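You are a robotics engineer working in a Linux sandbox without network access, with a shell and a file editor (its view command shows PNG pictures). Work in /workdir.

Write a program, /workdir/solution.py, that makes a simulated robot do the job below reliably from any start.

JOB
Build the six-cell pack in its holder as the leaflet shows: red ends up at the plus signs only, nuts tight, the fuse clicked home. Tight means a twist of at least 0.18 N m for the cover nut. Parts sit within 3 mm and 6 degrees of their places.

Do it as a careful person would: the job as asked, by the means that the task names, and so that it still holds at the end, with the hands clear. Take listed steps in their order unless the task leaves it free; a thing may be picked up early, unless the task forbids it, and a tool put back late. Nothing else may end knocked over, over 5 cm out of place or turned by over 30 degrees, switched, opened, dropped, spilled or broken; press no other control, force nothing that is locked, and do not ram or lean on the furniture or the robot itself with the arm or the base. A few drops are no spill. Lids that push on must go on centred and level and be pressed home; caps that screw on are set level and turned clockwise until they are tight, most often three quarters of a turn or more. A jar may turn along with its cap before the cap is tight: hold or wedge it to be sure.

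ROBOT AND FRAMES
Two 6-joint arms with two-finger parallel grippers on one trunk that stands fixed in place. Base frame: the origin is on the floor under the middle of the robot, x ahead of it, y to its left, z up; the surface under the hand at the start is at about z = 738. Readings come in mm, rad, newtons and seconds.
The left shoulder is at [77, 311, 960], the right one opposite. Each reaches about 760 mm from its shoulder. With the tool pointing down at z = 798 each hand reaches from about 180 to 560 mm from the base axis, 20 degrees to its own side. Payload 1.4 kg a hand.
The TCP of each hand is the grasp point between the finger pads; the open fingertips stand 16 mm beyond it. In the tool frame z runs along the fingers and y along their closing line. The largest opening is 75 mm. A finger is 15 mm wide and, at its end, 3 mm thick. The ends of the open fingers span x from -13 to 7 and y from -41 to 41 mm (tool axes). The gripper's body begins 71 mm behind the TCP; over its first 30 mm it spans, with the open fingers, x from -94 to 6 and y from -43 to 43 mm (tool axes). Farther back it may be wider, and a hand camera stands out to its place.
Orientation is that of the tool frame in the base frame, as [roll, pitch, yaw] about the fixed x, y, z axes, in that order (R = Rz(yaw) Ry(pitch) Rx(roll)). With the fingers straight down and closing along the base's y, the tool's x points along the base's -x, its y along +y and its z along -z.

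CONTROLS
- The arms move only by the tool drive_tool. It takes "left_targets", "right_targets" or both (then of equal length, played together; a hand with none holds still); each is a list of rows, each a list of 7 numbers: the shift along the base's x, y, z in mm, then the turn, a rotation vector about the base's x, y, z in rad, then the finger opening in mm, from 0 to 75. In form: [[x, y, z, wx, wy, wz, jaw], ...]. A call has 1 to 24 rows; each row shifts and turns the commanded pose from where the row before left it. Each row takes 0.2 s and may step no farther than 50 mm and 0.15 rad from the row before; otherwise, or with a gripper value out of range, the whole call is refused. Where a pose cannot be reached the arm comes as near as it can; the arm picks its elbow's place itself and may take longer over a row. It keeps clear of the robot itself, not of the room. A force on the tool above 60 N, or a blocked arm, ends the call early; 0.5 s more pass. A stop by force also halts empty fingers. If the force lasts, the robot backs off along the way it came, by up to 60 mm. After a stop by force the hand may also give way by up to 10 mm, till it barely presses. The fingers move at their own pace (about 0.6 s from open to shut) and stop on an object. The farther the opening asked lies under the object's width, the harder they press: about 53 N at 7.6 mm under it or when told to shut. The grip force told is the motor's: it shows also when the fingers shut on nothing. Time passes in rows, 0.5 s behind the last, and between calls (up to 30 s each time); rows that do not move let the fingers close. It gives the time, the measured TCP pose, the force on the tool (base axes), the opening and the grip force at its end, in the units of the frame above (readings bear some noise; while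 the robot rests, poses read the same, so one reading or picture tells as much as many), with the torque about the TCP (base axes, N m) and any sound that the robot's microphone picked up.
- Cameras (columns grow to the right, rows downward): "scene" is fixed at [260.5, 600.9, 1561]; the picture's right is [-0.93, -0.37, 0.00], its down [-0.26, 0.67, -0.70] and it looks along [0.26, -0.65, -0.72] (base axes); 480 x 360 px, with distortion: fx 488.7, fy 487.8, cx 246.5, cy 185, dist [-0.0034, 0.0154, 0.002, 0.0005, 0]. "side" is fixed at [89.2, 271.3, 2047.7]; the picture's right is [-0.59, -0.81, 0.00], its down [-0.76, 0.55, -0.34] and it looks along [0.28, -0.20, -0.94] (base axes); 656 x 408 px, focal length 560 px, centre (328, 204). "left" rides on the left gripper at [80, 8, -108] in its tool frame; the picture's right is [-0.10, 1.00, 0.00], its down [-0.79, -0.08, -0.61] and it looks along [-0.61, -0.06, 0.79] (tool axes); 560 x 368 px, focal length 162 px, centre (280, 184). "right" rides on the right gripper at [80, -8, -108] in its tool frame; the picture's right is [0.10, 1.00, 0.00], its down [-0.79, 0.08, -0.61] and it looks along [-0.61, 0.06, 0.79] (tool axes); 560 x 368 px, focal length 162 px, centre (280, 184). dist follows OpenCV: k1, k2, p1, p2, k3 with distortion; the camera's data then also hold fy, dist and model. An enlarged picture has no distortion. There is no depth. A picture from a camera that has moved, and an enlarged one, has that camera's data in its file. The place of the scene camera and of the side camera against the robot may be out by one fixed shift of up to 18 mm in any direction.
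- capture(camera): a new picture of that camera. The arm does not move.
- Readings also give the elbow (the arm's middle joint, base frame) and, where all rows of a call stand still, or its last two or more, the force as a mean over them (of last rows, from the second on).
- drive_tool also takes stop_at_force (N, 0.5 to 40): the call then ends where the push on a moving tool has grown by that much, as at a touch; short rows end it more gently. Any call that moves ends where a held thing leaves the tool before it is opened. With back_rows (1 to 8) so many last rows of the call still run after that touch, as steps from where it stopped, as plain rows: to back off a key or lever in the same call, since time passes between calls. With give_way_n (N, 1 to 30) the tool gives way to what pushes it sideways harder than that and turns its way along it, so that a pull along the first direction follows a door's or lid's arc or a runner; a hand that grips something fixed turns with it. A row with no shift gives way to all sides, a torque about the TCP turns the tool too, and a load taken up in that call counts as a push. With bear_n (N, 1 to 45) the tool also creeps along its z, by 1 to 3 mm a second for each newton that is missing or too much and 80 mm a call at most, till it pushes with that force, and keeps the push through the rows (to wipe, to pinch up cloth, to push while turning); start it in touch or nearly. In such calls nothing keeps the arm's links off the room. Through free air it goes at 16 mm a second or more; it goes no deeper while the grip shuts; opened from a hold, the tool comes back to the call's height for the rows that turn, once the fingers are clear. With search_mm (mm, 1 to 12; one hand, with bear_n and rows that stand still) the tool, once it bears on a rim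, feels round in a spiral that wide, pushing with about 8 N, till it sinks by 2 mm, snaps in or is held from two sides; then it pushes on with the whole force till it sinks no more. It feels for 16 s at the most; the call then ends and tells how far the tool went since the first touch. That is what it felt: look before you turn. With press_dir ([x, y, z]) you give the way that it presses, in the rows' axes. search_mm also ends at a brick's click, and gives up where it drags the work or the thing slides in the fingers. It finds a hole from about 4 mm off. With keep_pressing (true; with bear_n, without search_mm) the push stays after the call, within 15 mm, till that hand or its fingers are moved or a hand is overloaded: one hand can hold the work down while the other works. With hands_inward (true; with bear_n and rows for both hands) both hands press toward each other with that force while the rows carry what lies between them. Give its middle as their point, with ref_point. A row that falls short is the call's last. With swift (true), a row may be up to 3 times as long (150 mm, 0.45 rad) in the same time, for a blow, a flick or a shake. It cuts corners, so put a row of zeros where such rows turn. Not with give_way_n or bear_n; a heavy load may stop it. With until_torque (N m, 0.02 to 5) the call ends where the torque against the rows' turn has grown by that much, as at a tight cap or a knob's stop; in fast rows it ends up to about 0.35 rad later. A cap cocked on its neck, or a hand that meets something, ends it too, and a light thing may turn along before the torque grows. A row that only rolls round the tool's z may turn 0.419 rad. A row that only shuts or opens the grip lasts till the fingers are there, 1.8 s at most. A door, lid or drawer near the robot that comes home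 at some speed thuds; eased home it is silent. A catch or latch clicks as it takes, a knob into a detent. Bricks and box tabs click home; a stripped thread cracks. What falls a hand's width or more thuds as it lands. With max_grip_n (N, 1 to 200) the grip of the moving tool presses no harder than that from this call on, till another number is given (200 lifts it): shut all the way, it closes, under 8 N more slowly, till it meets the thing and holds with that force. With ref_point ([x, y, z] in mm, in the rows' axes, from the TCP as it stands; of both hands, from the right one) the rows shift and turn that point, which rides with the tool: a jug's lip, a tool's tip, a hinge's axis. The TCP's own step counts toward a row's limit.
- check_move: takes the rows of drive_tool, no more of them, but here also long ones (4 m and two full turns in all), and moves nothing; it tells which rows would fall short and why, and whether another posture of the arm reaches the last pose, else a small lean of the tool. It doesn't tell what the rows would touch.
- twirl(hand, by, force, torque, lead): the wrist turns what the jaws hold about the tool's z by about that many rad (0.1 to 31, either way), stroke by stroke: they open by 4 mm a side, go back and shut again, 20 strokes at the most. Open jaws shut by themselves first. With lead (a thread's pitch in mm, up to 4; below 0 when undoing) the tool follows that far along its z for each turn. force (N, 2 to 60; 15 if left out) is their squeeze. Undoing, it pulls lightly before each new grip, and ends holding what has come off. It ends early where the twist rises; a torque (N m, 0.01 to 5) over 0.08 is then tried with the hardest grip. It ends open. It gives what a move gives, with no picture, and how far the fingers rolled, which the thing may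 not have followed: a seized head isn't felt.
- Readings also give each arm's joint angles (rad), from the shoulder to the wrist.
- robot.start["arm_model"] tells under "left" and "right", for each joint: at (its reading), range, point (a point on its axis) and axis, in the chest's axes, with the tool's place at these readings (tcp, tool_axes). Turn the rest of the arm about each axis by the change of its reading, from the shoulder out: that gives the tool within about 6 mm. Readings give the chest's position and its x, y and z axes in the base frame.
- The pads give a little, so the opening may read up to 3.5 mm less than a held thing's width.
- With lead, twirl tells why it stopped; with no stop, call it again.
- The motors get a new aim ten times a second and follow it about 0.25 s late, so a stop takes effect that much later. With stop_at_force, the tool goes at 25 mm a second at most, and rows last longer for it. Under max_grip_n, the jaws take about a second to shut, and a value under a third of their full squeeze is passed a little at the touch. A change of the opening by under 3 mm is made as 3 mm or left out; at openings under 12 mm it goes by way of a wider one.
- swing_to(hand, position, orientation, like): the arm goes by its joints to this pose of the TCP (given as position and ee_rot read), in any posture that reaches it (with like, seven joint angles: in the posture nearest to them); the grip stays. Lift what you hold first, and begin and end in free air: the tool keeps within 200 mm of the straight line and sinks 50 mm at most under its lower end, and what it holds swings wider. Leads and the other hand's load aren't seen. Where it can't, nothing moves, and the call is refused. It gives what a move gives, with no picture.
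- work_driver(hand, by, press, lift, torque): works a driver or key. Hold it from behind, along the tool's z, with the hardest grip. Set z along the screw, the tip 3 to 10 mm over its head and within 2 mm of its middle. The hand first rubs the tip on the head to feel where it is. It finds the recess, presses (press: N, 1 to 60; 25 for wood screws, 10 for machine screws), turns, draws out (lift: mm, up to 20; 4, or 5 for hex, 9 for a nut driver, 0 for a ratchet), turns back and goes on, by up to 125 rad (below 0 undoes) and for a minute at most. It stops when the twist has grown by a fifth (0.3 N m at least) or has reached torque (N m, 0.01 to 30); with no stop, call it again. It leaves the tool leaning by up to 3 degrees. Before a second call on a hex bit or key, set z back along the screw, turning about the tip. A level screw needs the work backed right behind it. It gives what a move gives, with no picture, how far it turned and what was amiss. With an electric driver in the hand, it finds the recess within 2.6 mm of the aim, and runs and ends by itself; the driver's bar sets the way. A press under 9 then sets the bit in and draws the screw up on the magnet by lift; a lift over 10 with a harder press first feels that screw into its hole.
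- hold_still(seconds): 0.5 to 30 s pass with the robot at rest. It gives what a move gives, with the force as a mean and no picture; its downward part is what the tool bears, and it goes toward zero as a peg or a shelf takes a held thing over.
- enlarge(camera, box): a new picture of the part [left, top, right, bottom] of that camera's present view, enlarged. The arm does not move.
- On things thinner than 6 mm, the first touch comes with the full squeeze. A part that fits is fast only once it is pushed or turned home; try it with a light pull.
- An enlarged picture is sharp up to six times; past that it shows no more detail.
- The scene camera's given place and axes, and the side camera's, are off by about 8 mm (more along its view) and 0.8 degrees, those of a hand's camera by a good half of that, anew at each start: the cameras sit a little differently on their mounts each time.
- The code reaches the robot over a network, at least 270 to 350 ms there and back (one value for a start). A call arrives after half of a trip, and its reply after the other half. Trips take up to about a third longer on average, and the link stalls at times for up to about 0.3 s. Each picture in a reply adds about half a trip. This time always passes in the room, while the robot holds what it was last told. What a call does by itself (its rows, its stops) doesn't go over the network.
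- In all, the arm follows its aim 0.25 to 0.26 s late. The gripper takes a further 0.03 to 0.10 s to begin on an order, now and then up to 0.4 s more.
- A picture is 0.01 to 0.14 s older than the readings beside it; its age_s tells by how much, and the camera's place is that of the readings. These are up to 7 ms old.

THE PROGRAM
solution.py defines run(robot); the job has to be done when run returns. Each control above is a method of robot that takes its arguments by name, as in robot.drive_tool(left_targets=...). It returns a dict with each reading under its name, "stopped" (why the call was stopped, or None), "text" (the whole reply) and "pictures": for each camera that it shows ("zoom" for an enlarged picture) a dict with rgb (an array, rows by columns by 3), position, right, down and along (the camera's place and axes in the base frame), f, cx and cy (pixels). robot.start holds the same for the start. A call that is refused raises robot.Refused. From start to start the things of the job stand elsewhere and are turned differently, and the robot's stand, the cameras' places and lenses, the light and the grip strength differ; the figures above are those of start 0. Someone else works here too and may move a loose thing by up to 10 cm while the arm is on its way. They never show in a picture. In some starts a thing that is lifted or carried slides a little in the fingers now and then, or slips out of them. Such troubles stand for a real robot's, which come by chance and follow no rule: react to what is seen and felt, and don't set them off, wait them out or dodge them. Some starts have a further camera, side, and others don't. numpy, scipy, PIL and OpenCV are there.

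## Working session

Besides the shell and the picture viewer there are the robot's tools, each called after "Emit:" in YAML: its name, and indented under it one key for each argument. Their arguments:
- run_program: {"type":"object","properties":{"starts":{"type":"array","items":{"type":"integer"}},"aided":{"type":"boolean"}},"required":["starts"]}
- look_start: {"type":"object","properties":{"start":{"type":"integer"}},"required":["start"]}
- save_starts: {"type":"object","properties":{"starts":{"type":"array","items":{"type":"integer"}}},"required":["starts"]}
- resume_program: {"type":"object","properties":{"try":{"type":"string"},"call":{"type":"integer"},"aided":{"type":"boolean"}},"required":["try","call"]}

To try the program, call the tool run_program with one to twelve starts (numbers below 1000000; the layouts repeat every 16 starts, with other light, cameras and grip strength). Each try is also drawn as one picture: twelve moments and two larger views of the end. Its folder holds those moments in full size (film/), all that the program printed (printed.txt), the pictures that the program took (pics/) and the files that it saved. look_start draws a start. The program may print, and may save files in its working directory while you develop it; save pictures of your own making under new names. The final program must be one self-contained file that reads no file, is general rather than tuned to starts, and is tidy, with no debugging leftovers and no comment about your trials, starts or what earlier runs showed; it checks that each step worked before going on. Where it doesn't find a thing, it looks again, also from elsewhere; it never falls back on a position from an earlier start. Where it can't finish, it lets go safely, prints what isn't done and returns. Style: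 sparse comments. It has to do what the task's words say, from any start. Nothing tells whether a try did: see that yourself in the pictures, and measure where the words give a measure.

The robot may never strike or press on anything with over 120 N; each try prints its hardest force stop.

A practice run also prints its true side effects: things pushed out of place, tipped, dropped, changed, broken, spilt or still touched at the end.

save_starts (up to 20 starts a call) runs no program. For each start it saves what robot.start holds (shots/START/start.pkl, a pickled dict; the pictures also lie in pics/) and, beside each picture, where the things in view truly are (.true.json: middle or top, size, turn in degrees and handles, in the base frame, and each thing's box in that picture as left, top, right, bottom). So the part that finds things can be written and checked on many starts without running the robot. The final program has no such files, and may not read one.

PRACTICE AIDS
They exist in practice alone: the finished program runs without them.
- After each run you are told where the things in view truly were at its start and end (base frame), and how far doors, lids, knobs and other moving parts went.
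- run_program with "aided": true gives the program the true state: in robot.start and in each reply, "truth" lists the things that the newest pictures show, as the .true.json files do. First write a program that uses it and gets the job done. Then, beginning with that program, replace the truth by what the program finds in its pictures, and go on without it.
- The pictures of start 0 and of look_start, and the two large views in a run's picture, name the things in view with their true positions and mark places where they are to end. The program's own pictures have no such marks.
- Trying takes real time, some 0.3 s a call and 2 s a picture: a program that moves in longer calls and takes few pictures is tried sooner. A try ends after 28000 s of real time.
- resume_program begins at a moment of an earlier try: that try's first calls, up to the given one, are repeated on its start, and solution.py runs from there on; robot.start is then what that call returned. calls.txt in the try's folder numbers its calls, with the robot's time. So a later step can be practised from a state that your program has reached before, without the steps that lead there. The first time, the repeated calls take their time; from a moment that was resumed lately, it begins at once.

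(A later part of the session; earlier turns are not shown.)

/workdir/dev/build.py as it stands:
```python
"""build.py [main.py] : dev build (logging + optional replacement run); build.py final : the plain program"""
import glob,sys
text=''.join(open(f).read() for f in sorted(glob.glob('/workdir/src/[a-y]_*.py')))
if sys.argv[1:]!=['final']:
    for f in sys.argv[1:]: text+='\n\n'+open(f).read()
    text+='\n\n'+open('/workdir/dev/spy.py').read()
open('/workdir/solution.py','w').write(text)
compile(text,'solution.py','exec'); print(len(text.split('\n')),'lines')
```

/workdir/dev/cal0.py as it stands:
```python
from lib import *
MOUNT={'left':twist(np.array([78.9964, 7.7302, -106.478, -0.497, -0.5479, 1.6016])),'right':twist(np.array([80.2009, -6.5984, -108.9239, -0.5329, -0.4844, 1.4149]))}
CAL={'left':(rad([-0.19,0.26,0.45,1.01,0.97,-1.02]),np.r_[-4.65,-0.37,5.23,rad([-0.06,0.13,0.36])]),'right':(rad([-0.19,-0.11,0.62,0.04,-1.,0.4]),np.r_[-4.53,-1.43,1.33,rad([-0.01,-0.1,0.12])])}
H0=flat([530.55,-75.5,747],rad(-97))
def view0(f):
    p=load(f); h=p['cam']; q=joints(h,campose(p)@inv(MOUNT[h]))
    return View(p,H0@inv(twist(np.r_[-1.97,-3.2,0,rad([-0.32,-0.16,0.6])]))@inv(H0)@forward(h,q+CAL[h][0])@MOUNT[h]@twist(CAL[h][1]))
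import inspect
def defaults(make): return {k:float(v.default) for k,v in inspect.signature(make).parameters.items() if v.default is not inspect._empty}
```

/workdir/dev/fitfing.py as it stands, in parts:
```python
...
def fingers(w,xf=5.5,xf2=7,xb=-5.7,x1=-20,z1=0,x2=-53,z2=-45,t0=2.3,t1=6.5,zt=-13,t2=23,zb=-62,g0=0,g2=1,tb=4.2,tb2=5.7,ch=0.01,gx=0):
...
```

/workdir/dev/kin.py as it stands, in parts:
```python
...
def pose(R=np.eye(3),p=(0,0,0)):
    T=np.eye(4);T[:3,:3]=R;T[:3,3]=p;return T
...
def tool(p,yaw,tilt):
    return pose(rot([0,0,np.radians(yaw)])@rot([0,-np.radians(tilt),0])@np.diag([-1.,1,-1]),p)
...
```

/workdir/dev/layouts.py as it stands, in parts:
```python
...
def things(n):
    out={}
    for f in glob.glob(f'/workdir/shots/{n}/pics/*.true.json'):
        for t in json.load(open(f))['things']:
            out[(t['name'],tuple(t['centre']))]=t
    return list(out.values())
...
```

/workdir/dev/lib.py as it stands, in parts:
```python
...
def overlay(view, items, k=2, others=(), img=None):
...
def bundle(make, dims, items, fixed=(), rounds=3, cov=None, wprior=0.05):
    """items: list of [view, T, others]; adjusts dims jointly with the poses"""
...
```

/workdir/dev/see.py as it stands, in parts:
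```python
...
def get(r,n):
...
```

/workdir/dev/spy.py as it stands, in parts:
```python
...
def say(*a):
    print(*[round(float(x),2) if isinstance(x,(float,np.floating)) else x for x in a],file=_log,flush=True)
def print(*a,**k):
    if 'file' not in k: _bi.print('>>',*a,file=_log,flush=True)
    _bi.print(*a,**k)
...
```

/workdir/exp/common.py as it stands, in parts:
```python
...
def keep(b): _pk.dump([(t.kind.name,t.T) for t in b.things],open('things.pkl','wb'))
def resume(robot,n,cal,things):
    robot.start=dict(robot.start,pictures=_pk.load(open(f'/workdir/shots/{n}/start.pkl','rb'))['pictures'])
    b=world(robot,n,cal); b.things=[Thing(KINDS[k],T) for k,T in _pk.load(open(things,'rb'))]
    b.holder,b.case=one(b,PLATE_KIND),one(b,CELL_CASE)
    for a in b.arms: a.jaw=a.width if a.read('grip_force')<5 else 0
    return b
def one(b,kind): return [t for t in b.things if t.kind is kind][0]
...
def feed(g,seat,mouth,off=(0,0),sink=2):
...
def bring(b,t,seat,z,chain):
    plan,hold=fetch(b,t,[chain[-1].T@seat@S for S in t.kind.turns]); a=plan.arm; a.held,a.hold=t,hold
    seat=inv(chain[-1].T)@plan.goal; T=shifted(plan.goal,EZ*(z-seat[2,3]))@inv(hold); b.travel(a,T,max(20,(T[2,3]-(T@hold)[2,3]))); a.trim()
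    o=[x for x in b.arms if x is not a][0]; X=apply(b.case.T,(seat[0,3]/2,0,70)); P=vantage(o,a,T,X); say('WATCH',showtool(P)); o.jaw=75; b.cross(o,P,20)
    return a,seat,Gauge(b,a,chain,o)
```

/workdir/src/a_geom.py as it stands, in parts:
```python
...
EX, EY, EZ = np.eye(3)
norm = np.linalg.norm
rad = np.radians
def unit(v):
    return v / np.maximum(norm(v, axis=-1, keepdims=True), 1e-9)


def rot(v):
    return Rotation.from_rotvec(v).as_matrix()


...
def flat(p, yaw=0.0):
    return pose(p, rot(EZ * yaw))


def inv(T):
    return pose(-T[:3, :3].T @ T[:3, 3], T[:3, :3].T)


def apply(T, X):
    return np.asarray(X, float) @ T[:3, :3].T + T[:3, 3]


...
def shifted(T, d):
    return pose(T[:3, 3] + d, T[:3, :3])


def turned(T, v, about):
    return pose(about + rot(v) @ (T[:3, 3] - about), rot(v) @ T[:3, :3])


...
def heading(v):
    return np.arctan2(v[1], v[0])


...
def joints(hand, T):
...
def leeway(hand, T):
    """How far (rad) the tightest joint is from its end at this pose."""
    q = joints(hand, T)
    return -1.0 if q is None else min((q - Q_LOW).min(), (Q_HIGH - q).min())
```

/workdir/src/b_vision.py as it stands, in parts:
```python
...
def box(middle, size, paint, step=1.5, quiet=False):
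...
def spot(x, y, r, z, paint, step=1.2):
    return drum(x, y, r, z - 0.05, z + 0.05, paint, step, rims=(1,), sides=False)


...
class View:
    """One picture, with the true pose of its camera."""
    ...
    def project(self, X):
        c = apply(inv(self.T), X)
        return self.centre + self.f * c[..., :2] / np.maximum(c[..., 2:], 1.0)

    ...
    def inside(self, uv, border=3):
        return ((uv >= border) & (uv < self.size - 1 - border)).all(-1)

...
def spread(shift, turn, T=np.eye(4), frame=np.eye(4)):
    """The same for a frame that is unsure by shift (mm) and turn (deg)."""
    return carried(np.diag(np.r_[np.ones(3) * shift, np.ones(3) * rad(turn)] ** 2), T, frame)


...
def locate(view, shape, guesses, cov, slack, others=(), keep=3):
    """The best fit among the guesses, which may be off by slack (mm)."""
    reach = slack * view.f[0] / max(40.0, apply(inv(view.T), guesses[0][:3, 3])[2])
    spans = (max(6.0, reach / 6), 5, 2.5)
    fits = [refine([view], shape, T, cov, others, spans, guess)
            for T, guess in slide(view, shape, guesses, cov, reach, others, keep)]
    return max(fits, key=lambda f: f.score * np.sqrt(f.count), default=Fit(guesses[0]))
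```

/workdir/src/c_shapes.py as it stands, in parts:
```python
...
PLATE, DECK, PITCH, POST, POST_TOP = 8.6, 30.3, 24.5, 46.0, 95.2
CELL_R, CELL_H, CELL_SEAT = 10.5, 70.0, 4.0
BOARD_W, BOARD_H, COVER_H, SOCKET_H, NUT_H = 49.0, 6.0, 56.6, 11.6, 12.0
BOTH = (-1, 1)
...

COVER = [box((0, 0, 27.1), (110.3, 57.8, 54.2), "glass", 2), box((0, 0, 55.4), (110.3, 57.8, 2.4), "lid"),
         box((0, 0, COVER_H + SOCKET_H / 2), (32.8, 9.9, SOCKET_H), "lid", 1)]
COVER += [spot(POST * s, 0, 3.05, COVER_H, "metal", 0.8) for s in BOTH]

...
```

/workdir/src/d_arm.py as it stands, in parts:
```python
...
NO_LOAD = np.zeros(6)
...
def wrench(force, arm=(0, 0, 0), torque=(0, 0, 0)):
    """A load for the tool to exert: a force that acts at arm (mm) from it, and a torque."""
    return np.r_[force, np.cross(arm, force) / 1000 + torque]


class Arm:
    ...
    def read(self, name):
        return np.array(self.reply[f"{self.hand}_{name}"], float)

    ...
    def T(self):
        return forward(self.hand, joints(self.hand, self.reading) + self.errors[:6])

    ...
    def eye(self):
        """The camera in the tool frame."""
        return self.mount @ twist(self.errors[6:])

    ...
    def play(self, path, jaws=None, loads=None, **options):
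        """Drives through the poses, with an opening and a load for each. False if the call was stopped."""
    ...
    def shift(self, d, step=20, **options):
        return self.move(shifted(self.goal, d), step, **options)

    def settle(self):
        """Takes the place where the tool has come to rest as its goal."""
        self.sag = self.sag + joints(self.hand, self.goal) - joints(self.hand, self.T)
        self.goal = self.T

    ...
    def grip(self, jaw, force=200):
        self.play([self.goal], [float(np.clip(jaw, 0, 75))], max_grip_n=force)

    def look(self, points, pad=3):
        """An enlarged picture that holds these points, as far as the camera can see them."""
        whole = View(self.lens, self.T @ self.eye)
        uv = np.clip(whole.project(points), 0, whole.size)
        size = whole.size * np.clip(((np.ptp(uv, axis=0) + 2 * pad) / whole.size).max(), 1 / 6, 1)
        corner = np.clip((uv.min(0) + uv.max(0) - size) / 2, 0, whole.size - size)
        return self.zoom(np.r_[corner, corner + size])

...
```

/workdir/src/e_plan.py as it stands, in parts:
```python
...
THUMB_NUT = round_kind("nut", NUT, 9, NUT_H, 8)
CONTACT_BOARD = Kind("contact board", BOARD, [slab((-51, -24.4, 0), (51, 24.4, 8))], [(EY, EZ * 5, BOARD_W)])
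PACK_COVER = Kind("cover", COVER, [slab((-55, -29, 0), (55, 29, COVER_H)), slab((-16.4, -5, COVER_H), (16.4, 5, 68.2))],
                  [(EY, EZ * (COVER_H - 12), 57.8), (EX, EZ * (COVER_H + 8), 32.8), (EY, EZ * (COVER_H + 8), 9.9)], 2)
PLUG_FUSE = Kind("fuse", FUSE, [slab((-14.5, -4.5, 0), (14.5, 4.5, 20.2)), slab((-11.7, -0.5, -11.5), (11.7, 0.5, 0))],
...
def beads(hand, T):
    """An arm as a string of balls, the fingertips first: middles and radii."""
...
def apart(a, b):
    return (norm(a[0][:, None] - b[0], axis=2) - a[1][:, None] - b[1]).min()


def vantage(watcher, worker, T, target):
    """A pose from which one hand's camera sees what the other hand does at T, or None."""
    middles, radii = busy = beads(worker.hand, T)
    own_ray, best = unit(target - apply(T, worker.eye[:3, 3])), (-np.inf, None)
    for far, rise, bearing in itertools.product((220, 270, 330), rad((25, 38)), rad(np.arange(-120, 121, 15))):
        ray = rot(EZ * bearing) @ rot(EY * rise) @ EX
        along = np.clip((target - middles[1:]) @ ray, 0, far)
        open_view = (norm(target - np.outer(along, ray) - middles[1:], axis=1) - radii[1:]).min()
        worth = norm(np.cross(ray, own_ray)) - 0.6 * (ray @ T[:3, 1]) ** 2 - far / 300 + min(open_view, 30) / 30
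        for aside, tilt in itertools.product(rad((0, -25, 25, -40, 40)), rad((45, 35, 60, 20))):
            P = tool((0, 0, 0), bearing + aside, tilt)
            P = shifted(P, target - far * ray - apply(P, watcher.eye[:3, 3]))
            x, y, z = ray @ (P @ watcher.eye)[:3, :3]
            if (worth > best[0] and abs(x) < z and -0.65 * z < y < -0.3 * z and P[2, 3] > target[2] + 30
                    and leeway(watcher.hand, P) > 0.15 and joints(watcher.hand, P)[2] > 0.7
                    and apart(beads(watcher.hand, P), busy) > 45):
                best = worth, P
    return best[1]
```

```bash
cd /workdir && f=$(ls -d runs/* | tail -1); echo $f; grep -E "PLAN|VIA|WATCH|hold|est |GAUGE|RESULT|calls|Error|WIGGLE|SEAT" $f/log.txt | cut -c1-100 | sed 's/\[ */[/g' | tail -60
```

```text
runs/019_start0
PLAN right 1.54 [565.5 -239.4  784.9] y86 t35 [525.  -79.3 824.2] y83 t35
hold change [0.4 -0.6 -0.4] [-0.1 -0.2 -0.2]
WATCH [575.   54.8 943.1] y-65 t60
     est right [2.3  -1.2 111.3] [-0.3   0.1 179.7] [0.55 0.47 0.54]
     est left [9.6   2.5 109.8] [-0.4    1.5 -179.7] [1.23 0.4  0.52]
   GAUGE [2.7   0.5 111.1] [-0.4   0.5 179.6]
     est right [-1.3   0.7 112.8] [-0.7   -0.6 -180. ] [0.54 0.49 0.55]
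     est left [-2.7   1.5 111.7] [-0.5    0.4 -179.9] [1.49 0.51 0.49]
   GAUGE [-2.2   1.1 111.7] [-0.6   0.  179.8]
     est right [-1.   -2.5 103.7] [-0.1   -0.9 -179.9] [0.52 0.45 0.52]
     est left [-3.4  -2.1 102.3] [0.    -0.5 -179.6] [1.29 0.52 0.47]
   GAUGE [-2.   -2.3 102.5] [0.1   -0.4 -179.9]
     est right [1.  -1.1 95. ] [-0.1   -0.4 -179.9] [0.52 0.45 0.5 ]
     est left [2.1  0.2 93.3] [0.3  -0.1 179.7] [1.53 0.5  0.5 ]
   GAUGE [0.3 -0.5 94. ] [0.2  -0.1 179.7]
     est right [0.2  0.7 86.4] [-0.3   -0.4 -179.8] [0.47 0.43 0.48]
     est left [-2.2  1.  85.7] [0.3   -0.2 -179.6] [1.3  0.39 0.49]
   GAUGE [-0.5  0.9 85.6] [0.1   -0.  -179.9]
     est right [1.1 -0.2 77.6] [-0.    -0.2 -179.8] [0.44 0.4  0.44]
     est left [0.4  0.7 76.7] [0.2   -0.3 -179.6] [0.77 0.32 0.45]
   GAUGE [0.6  0.2 76.9] [0.2   -0.  -179.8]
     est right [1.4  0.7 68.5] [-0.3  -0.3 179.5] [0.43 0.41 0.45]
     est left [-0.8  1.1 67.9] [0.    -0.4 -179.9] [0.9  0.31 0.48]
   GAUGE [0.6  0.8 67.6] [-0.1  -0.  179.8]
     est right [1.5  0.3 62.5] [-0.4  -0.1 179.9] [0.41 0.39 0.44]
     est left [-0.9  0.8 62.2] [-0.    -0.4 -179.7] [0.9  0.28 0.49]
   GAUGE [0.8  0.4 61.7] [-0.2    0.  -180. ]
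     est right [1.   0.2 54.9] [-0.3  -0.1 179.9] [0.4  0.4  0.44]
     est left [-1.8  0.5 54.9] [0.1   -0.4 -179.7] [0.87 0.27 0.48]
   GAUGE [0.3  0.2 54.3] [-0.1    0.  -179.9]
     est right [-0.5  1.6 49.2] [-0.4   -0.3 -180. ] [0.38 0.42 0.44]
     est left [-3.1  2.  49.2] [-0.    -0.6 -179.5] [0.8  0.23 0.48]
   GAUGE [-1.2  1.7 48.5] [-0.2   -0.1 -179.8]
     est right [0.8 -0.8 42.8] [0.    0.  179.6] [0.38 0.41 0.44]
     est left [-2.7 -0.9 43.2] [0.8  -0.3 180. ] [0.83 0.22 0.49]
   GAUGE [0.  -1.  42.1] [0.3   0.2 179.9]
     est right [0.7 -0.7 42.6] [-0.    0.  179.5] [0.39 0.41 0.43]
     est left [-2.6  0.5 39. ] [-0.    -0.6 -179.9] [0.78 0.2  0.47]
   GAUGE [-1.5 -0.1 40. ] [-0.    0.4 179.6]
     est right [1.   0.7 38. ] [-0.5  -0.3 179.9] [0.38 0.41 0.43]
     est left [-1.6  1.1 38.2] [-0.2   -0.7 -179.5] [0.7  0.22 0.4 ]
   GAUGE [0.3  0.7 37.5] [-0.3   -0.3 -179.8]
RESULT True
     est right [1.1  0.9 33.4] [-0.6  -0.5 179.8] [0.39 0.41 0.43]
     est left [-1.4  1.1 33.7] [-0.3   -0.8 -179.5] [0.75 0.25 0.43]
   GAUGE [0.3  0.8 33. ] [-0.4   -0.4 -179.8]
     est right [1.2  0.4 29.2] [-0.1   0.  179.9] [0.4  0.44 0.36]
     est left [-1.3  0.9 29.7] [0.1   -0.6 -179.3] [0.77 0.23 0.43]
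   GAUGE [0.6  0.5 29. ] [-0.    -0.1 -179.6]
calls 69 real 114.35 cpu 7.41
```

```bash
cd /workdir/dev; tail -1 ../runs/019_start0/calls.txt; grep -E "@(13|14|15|16|5[0-4]) " ../runs/019_start0/log.txt | cut -c1-120; python see.py 019 2 1.5 14 15 53 54
```

```text
413 568.3 s drive_tool
  @13 fit<sight_held COVER s0.75 n304 [ 559.7 -233.5  759.7] [ 1.4  0.2 86. ] moved[ 0.7  0.3 -0.5] 0.1s
  @50 find<follow HOLDER s0.99 n204 [526.  -73.8 739.7] [  0.1   0.1 -96.8] moved[-0.  -0.  -0.1] 0.0s
  @50 find<follow CASE s0.84 n259 [524.3 -73.4 739.8] [  0.1  -0.  -96.8] moved[-0.6  0.4  0.1] 0.0s
  @50 find<__call__ COVER s0.76 n417 [523.7 -70.6 783. ] [ 0.7 -0.3 83.2] moved[0.4 3.5 0.5] 0.1s
  @52 find<follow HOLDER s0.74 n174 [526.4 -70.9 743.5] [ -0.1   0.2 -96.6] moved[ 0.5 -0.5 -0.4] 0.0s
  @52 find<follow CASE s0.66 n84 [525.4 -71.  743.5] [ -0.2   0.2 -96.2] moved[ 0.6 -0.5  0. ] 0.0s
  @52 find<__call__ COVER s0.92 n348 [524.7 -71.9 786.1] [ 0.2 -0.2 83.3] moved[ 0.1 -0.  -0. ] 0.0s
  @53 find<follow HOLDER s0.99 n204 [526.  -73.9 739.7] [  0.1   0.1 -96.8] moved[-0.  -0.1 -0.1] 0.0s
  @53 find<follow CASE s0.85 n258 [524.4 -73.4 739.7] [  0.1  -0.  -96.7] moved[-0.6  0.5  0.1] 0.1s
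  @53 find<__call__ COVER s0.75 n361 [525.2 -70.9 778.8] [-0.1 -0.5 83.4] moved[ 1.7  3.1 -3.5] 0.1sTraceback (most recent call last):
  File "/workdir/dev/see.py", line 19, in <module>
    plain=n.endswith('p'); v=get(r,int(n.rstrip('p'))); im=cv2.resize(v.rgb[:,:,::-1],None,fx=k,fy=k,interpolation=cv2.INTER_CUBIC)
                             ~~~^^^^^^^^^^^^^^^^^^^^^^
  File "/workdir/dev/see.py", line 5, in get
    d=load(f'{run_dir(r)}/v/{n:04d}.pkl'); d['rgb']=cv2.imread(f'{run_dir(r)}/v/{n:04d}.png')[:,:,::-1].copy()
  File "/workdir/dev/lib.py", line 6, in load
    def load(f): return pickle.load(open(f,'rb'))
                                    ~~~~^^^^^^^^
FileNotFoundError: [Errno 2] No such file or directory: '/workdir/runs/019_start0/v/0014.pkl'
```

View /workdir/out/a.png

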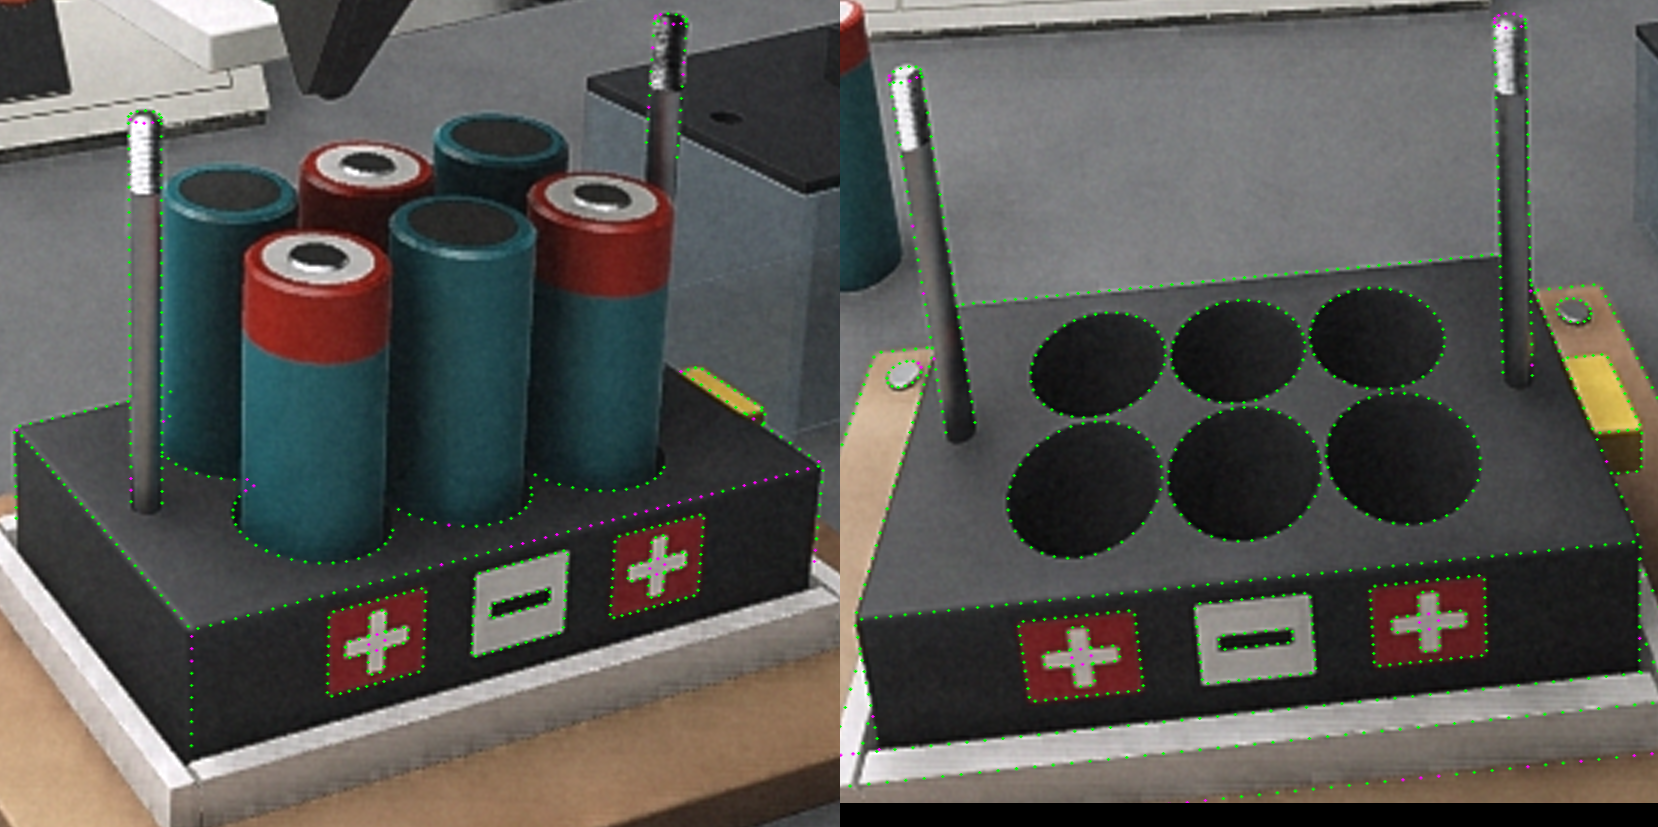

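```bash
cd /workdir/dev && python see.py 019 2 1.3 22 23 52 53
```

```text
(no output)
```

View /workdir/out/a.png

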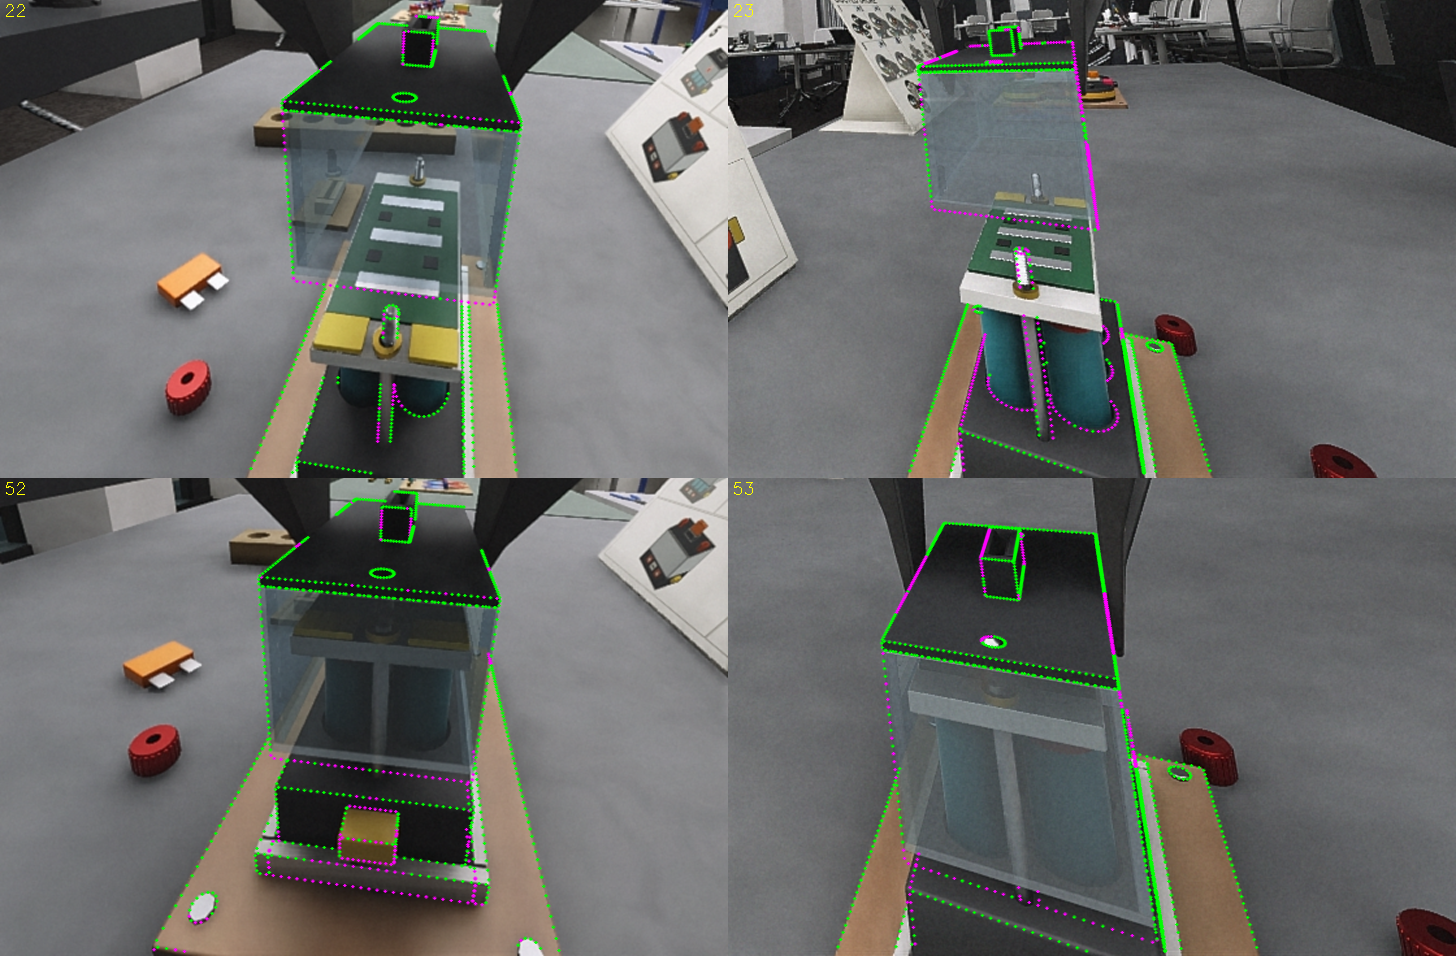

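```bash
cd /workdir/dev && cat > fitcover.py <<'E'
from see import *
import inspect
def defaults(f): return {k:float(p.default) for k,p in inspect.signature(f).parameters.items()}
def cover(L=110,W=58,H=55,t=2.4,hx=46,hr=3.05,sl=32.8,sw=9.9,sh=11.6):
    return [box((0,0,-(H+t)/2),(L,W,H-t),'glass'),box((0,0,-t/2),(L,W,t),'lid'),box((0,0,sh/2),(sl,sw,sh),'lid',1)]+[spot(s*hx,0,hr,0,'metal',0.8) for s in(-1,1)]
items=[]; U=pose((0,0,56.6))
for n in list(range(1,66)):
        try: v=get('019',n)
        except Exception: continue
        for x in v.fits:
            if x['shape'] is COVER and (n<14 or n%2):
                oth=[(fingers(57 if n>12 and norm(T[:3,3]-x['T'][:3,3])<60 else v.d['width']),T,g) if len(s)==4 and g>0 else (s,T,g) for s,T,g in x['others']]
                items.append([v,x['T']@U,oth,spread(5,1)])
exec(open('cal0.py').read().split('\n',1)[1]); os.chdir('/workdir')
for k in (46,48,50,52,54):
    v=view0(f'runs/005_start0/s{k:03d}.pkl'); T0=flat((569,-236,738),rad(86)); c=spread((3,3,2),(.5,.5,2),T0,T0); items+=[[v,locate(v,COVER,[T0],c,70).T@U,(),c]]*2
print(len(items))
dims=bundle(cover,defaults(cover),items,fixed=('hx',),rounds=6)
ims=[overlay(i[0],[(cover(**dims),i[1])],1.3,i[2])[::-1,::-1] for i in (items[1],items[13],items[14],items[-3])]
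cv2.imwrite('out/a.png',np.vstack([np.hstack(ims[:2]),np.hstack(ims[2:])]))
E
python fitcover.py
```

```text
28
round 0 score 0.794 step 0.409
round 1 score 0.85 step 0.557
round 2 score 0.873 step 0.151
round 3 score 0.881 step 0.024
round 4 score 0.882 step 0.061
round 5 score 0.882 step 0.026
{'L': (110.37, 0.08), 'W': (58.02, 0.05), 'H': (53.95, 0.05), 't': (2.56, 0.01), 'hr': (3.04, 0.02), 'sl': (32.69, 0.05), 'sw': (10.54, 0.03), 'sh': (12.0, 0.02)}
```

View /workdir/out/a.png

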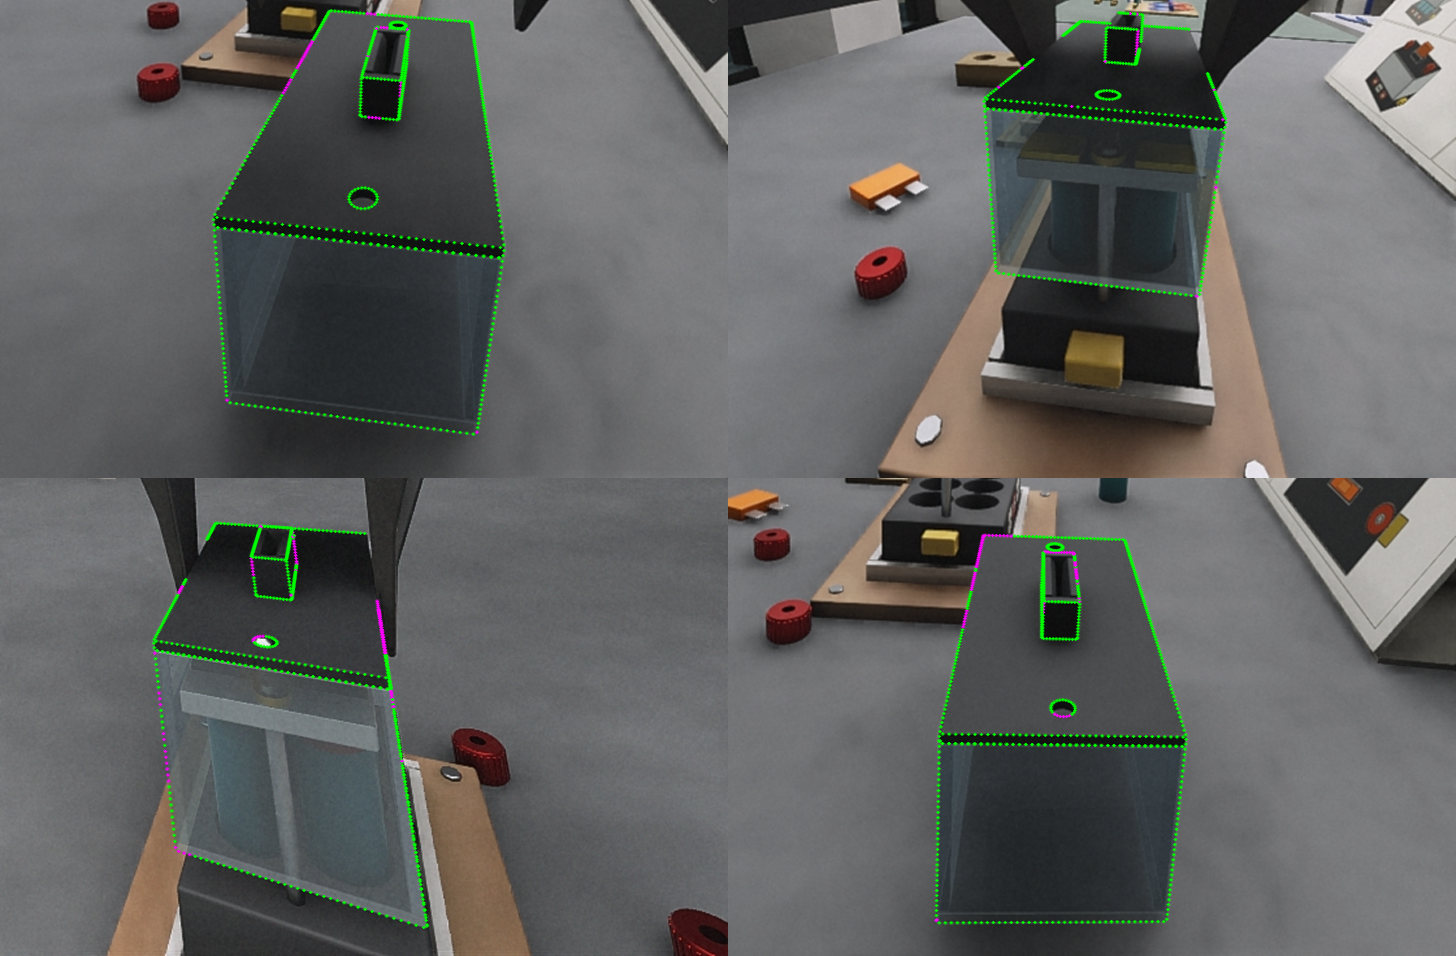

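```bash
cd /workdir && python - <<'E'
p='src/c_shapes.py'; s=open(p).read()
s=s.replace("56.6, 11.6, 12.0","54.3, 12.0, 12.0")
a=s.index('COVER = ['); b=s.index('COVER += ')
s=s[:a]+'''COVER = [box((0, 0, 25.9), (110.2, 58, 51.8), "glass", 2), box((0, 0, 53.05), (110.2, 58, 2.5), "lid"),
         box((0, 0, COVER_H + SOCKET_H / 2), (32.7, 10.5, SOCKET_H), "lid", 1)]
'''+s[b:]
open(p,'w').write(s)
p='src/e_plan.py'; s=open(p).read()
s=s.replace("(16.4, 5, 68.2)","(16.4, 5, COVER_H + SOCKET_H)").replace("57.8), (EX","58), (EX").replace("8), 9.9)]","8), 10.5)]")
a=s.index('def vantage')
s=s[:a]+'''def vantage(watcher, worker, T, target, whole):
    """A pose from which one hand's camera sees what the other hand does at T, and the whole work; or None."""
    middles, radii = busy = beads(worker.hand, T)
    own_ray, best = unit(target - apply(T, worker.eye[:3, 3])), (-np.inf, None)
    for far, rise, bearing in itertools.product((230, 280, 340), rad((25, 38)), rad(np.arange(-120, 121, 10))):
        ray = rot(EZ * bearing) @ rot(EY * rise) @ EX
        along = np.clip((target - middles[1:]) @ ray, 0, far)
        open_view = (norm(target - np.outer(along, ray) - middles[1:], axis=1) - radii[1:]).min()
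        across = abs(np.sin(bearing - heading(own_ray)))
        worth = 2 * min(across, 1.5 - across) - far / 300 + min(open_view, 30) / 30
        for aside, tilt in itertools.product(rad((0, -20, 20, -35, 35)), rad((35, 45, 25, 55, 15))):
            if worth < best[0]:
                break
            P = tool((0, 0, 0), bearing + aside, tilt)
            P = shifted(P, target - far * ray - apply(P, watcher.eye[:3, 3]))
            view = View(watcher.lens, P @ watcher.eye)
            cut = 1 - view.inside(view.project(whole)).mean()
            _, down, ahead = ray @ view.T[:3, :3]
            if (worth - cut > best[0] and -0.7 * ahead < down < -0.2 * ahead and P[2, 3] > target[2] + 45
                    and leeway(watcher.hand, P) > 0.15 and joints(watcher.hand, P)[2] > 0.7
                    and apart(beads(watcher.hand, P), busy) > 45):
                best = worth - cut, P
    return best[1]
'''
open(p,'w').write(s)
p='exp/common.py'; s=open(p).read()
s=s.replace("vantage(o,a,T,X)","vantage(o,a,T,X,np.vstack([b.holder.corners,apply(T@hold,t.kind.hull.points[::20])]))").replace("(seat[0,3]/2,0,70)","(seat[0,3],0,90)")
open(p,'w').write(s)
E
cat > exp/e9.py <<'E'
def run(robot):
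    b=resume(robot,0,'/workdir/runs/008_start0/cal.pkl','/workdir/runs/019_start0/things.pkl'); b.case.T=b.holder.T@flat((0.3,-1,0)); one(b,PACK_COVER).T=b.case.T@pose((0,0,30.7))
    t=one(b,THUMB_NUT); a,seat,g=bring(b,t,pose((POST,0,85)),108,[b.holder,b.case])
    ok=feed(g,seat,POST_TOP); say('RESULT',ok); keep(b); _pk.dump((a.hand,a.hold),open('hold.pkl','wb'))
    a.shift(0*EZ,load=wrench(-2*EZ),rows=3); g(4)
    for k in range(3):
        a.settle(); X=inv(g.drift)@t.T; a.play([turned(a.goal,-EZ*rad(d),X[:3,3]) for d in (5,10,15,20)]); g(4)
    a.settle(); a.shift(0*EZ,load=NO_LOAD,rows=2); g(); a.grip(30); a.shift(EZ*25,10); a.look(np.vstack([t.corners+EZ*10,t.corners-EZ*15])); keep(b)
E
python dev/build.py exp/common.py exp/e9.py
```

```text
1168 lines
```

Emit:
resume_program:
  try: "019_start0"
  call: 413
  aided: true

```text
start 0: the program ran to its end; ended at 627 s after 45 calls; force stops 0; side effects: none; picture: runs/020_start0/film.png
truly, at the start (base frame, mm): round cell middle [355.0, 91.0, 773.0], turned 73.0 degrees; round cell middle [462.0, 180.0, 779.0], turned 180.0 degrees; round cell middle [426.0, 180.0, 779.0], turned 180.0 degrees; round cell middle [534.0, 179.0, 779.0], turned 180.0 degrees; round cell middle [637.0, 9.0, 773.0], turned -22.0 degrees; round cell middle [570.0, 179.0, 779.0], turned 180.0 degrees; contact board middle [298.0, -80.0, 742.0], turned 0.0 degrees; pack cover middle [569.0, -236.0, 772.0], turned 86.0 degrees; cover nut middle [429.0, -84.0, 744.0], turned 43.0 degrees; cover nut middle [461.0, -161.0, 744.0], turned 156.0 degrees; plug-in fuse middle [398.0, -25.0, 743.0], turned -121.0 degrees; cell case middle [530.0, -80.0, 795.0], turned -97.0 degrees; fuse block middle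 [466.0, 58.0, 747.0], turned -97.0 degrees; cell block middle [480.0, 179.0, 751.0], turned 0.0 degrees
truly, at the end (base frame, mm): round cell middle [520.0, -50.0, 786.0], turned 162.0 degrees; round cell middle [545.0, -53.0, 786.0], turned 142.0 degrees; round cell middle [515.0, -99.0, 786.0], turned -21.0 degrees; round cell middle [518.0, -75.0, 786.0], turned 174.0 degrees; contact board middle [530.0, -75.0, 825.0], turned -97.0 degrees; pack cover middle [530.0, -76.0, 811.0], turned 83.0 degrees; cover nut middle [524.0, -121.0, 843.0], turned 8.0 degrees; cover nut middle [461.0, -161.0, 744.0], turned 156.0 degrees; plug-in fuse middle [398.0, -25.0, 743.0], turned -121.0 degrees; cell case middle [529.0, -80.0, 795.0], turned -97.0 degrees; fuse block middle [466.0, 58.0, 747.0], turned -97.0 degrees; cell block middle [473.0, 179.0, 751.0], turned 0.0 degrees; leaflet middle [851.0, -4.0, 871.0], turned -101.0 degrees
```

```bash
cd /workdir && f=$(ls -d runs/* | tail -1); echo $f; grep -E "PLAN|VIA|WATCH|hold|est |RESULT|calls|Error|WIGGLE|SEAT|^#" $f/log.txt | sed 's/\[ */[/g; s/  */ /g; s/{.load.*}//' | cut -c1-150 | tail -70
```

```text
runs/020_start0
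PLAN right 0.95 [419.6 -81.8 751.8] y-2 t30 [515.2 -121.1 845.8] y23 t30
#1 r cross<travel n24 [419.6 -81.8 809.9] y-2 t30 miss[-0.5 1.4 2.4] F[-1 0 0] M[0.03 0.07 0.01] w32.1/0 
#3 r pick<fetch n4 [418.5 -81.8 775.6] y-2 t30 miss[-0.6 -0. 3.3] F[0 0 2] M[-0.02 0.07 0. ] w32.1/0 
#4 r trim<pick n1 [418.5 -81.8 775.6] y-2 t30 miss[0.2 -0.3 -1. ] F[2 4 -1] M[-0.06 0.02 -0.07] w32.1/0 
#6 r pick<fetch n3 [417.8 -81.2 753.2] y-2 t30 miss[-0.4 0.7 0.3] F[-3 -3 4] M[0.07 0.08 0.03] w31.9/0 
#7 r grip<pick n1 [417.8 -81.2 753.2] y-2 t30 miss[0.6 2.3 0.7] F[-2 0 1] M[0.02 0.04 0.05] w16.8/53 {'max_grip_n': 200}
#8 r pick<fetch n5 [417.8 -81.2 793.2] y-2 t30 miss[-3.4 -0.3 -6. ] F[0 0 -2] M[-0.01 -0.02 0.06] w16.8/53 
hold change [0.7 2.8 1. ] [0.8 0. 0. ]
#10 r cross<travel n11 [517.2 -120.3 868.1] y23 t31 miss[0.3 0.9 -1. ] F[0 0 2] M[-0.06 0.04 0.01] w16.8/53 
#11 r trim<bring n1 [517.2 -120.3 868.1] y23 t31 miss[-0.6 0.5 -0.9] F[2 2 0] M[-0.07 0.02 -0.04] w16.8/53 
WATCH [357.1 -18.1 959.4] y0 t45
#13 l cross<bring n25 [357.1 -18.1 959.4] y0 t45 miss[-2. 0.6 0.9] F[0 0 0] M[0. 0.04 -0.02] w75.0/0 
 est right [40. 4.7 103.4] [-1.6 -0.1 -149.6] [0.67 2.53 1.21]
 est left [43.8 2.2 105.8] [-1.6 -0. -149.8] [5.06 5.46 3.46]
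#16 r feed<run n3 [516.5 -122.7 862.3] y23 t30 miss[-1.2 1.1 -1.4] F[-2 0 0] M[-0.02 -0.05 -0.01] w16.8/53 
 est right [42.5 3.9 96.6] [-0.7 -0.2 -149.8] [0.62 2.42 1.18]
 est left [46.6 2.2 98.8] [-0.8 -0.3 -149.8] [5.59 5.88 3.85]
#19 r feed<run n1 [517.1 -122.9 859.6] y23 t30 miss[-1.5 1. -1.5] F[0 1 0] M[0. 0.06 -0.02] w16.8/53 
 est right [42.4 4.2 93.9] [-0.7 0.1 -149.8] [0.65 2.43 1.19]
 est left [46.2 1.9 96.1] [-0.2 -0.1 -149.7] [5.67 5.79 3.78]
#22 r feed<run n1 [517.1 -123.4 858.4] y23 t30 miss[-0.7 0.9 -1. ] F[-2 0 -1] M[-0.01 -0.02 -0.02] w16.8/54 
 est right [43.4 5.4 93.1] [-0.9 0.4 -149.8] [0.7 2.45 1.21]
#25 r feed<run n2 [513.7 -124.3 857.9] y23 t30 miss[2.6 2.1 -2.7] F[2 1 2] M[-0.03 0.02 -0.03] w16.8/53 
 est right [42.4 5.5 90.9] [-1.5 0. -149.6] [0.68 2.47 1.23]
RESULT True
#28 r run<run n3 [513.7 -124.3 857.9] y23 t30 miss[1.8 2.3 -4.5] F[2 0 0] M[-0.01 0.02 -0.01] w16.8/53 
 est right [41.9 5.9 89. ] [-1.6 -0.3 -149.6] [0.66 2.53 1.26]
#31 r run<run n4 [514.3 -118. 853.3] y4 t30 miss[1.1 -1.4 -0.5] F[2 0 -1] M[0.08 -0.08 0. ] w16.8/53 
 est right [44.1 7.4 87.9] [-0.7 -0.6 -169.6] [0.82 2.73 1.41]
 est left [47.9 9. 87.5] [-0.7 -0.7 -168.9] [3.2 6.3 3.06]
#34 r run<run n4 [515.5 -115.2 852.8] y-16 t30 miss[-0.1 -2. -0.8] F[-6 -4 0] M[0.03 -0.05 0.13] w16.8/53 
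 est right [46.7 6.9 88. ] [-0.5 -0.2 169.9] [0.61 2.72 1.29]
 est left [47.8 7.9 87.6] [0.1 -0.7 171. ] [0.84 6.45 2.73]
#37 r run<run n4 [516.8 -113.6 852. ] y-36 t29 miss[-0.4 -1.4 -0.7] F[-2 -4 -1] M[0.14 -0.04 0.04] w16.8/53 
 est right [48.9 6.5 86.6] [-0.7 0.1 149.7] [0.69 2.9 1.38]
 est left [48.1 8.1 86.2] [-0.6 0.9 150.8] [2.12 6.17 2.84]
#40 r run<run n2 [516.4 -115. 851.3] y-37 t30 miss[0.5 -0.4 0.9] F[6 2 -2] M[-0.06 -0.01 0.01] w16.8/53 
 est right [48.8 5.8 86.8] [-1. -0. 149.7] [0.69 2.92 1.4 ]
 est left [48. 7.2 86.6] [-0.3 0.8 150.8] [2.04 6.02 2.73]
#43 r grip<run n1 [516.4 -115. 851.3] y-37 t30 miss[-1. 0. 1.6] F[1 1 0] M[-0.02 -0.09 0.01] w29.8/0 {'max_grip_n': 200}
#44 r run<run n3 [516.4 -115. 876.3] y-37 t30 miss[-2.2 -0.9 0.4] F[-2 -2 -2] M[0. -0.06 0. ] w29.8/0 
calls 45 real 77.62 cpu 6.08
```

```bash
cd /workdir/dev && grep -E "@(5|9|14|15|41|42) " ../runs/020_start0/log.txt | cut -c1-120; python see.py 020 3 1.0 5 9 14 15 41 45p
```

```text
  @5 fit<sight NUT s0.90 n108 [423.4 -81.4 735.6] [-0.   0.1 88.3] moved[-0.7  0.5  0.6] 0.1s
  @9 fit<sight_held NUT s0.70 n62 [417.4 -81.8 770.2] [ 1.3  0.7 88.4] moved[-2.8  0.8  1. ] 0.1s
  @14 find<follow HOLDER s0.80 n429 [527.  -73.9 743.7] [ -0.1   0.  -96.9] moved[ 0.3 -0.9  0.4] 0.1s
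  @14 find<follow CASE s0.75 n266 [526.  -74.3 743.8] [ -0.2  -0.  -96.9] moved[-0.  -0.2  0.1] 0.1s
  @14 find<__call__ NUT s1.00 n76 [ 526.2 -114.6  847.2] [ -1.4  -0.2 113.5] moved[ 6.7  3.6 -3.1] 0.1s
  @15 find<follow HOLDER s0.96 n411 [527.8 -72.1 745. ] [  0.1  -0.1 -96.7] moved[1.1 0.9 1.8] 0.1s
  @15 find<follow CASE s0.84 n287 [527.  -72.5 745. ] [  0.1  -0.1 -96.6] moved[ 0.2 -0.   0. ] 0.1s
  @15 find<__call__ NUT s0.72 n34 [ 524.  -116.2  850.8] [ -1.7   0.  113.5] moved[-2.8 -3.4  2.3] 0.0s
  @41 find<follow HOLDER s0.92 n259 [526.5 -71.7 744.6] [  0.2  -0.2 -96.6] moved[ 0.4 -0.1  0.4] 0.0s
  @41 find<follow CASE s0.95 n286 [525.6 -72.  744.5] [  0.   -0.1 -96.7] moved[-0.1 -0.1 -0.1] 0.0s
  @41 find<__call__ NUT s0.81 n62 [ 525.7 -120.9  831.4] [-1.1  0.  53. ] moved[-0.3  0.3  0.2] 0.0s
  @42 find<follow HOLDER s0.97 n454 [527.9 -72.1 745. ] [  0.1  -0.  -96.6] moved[ 0.   0.  -0.1] 0.0s
  @42 find<follow CASE s0.92 n293 [527.1 -72.4 745.1] [  0.1  -0.  -96.6] moved[0.1 0.  0. ] 0.0s
  @42 find<__call__ NUT s0.82 n53 [ 528.5 -120.8  831.7] [-0.4  0.8 54.2] moved[ 2.3  0.3 -0.7] 0.0s
```

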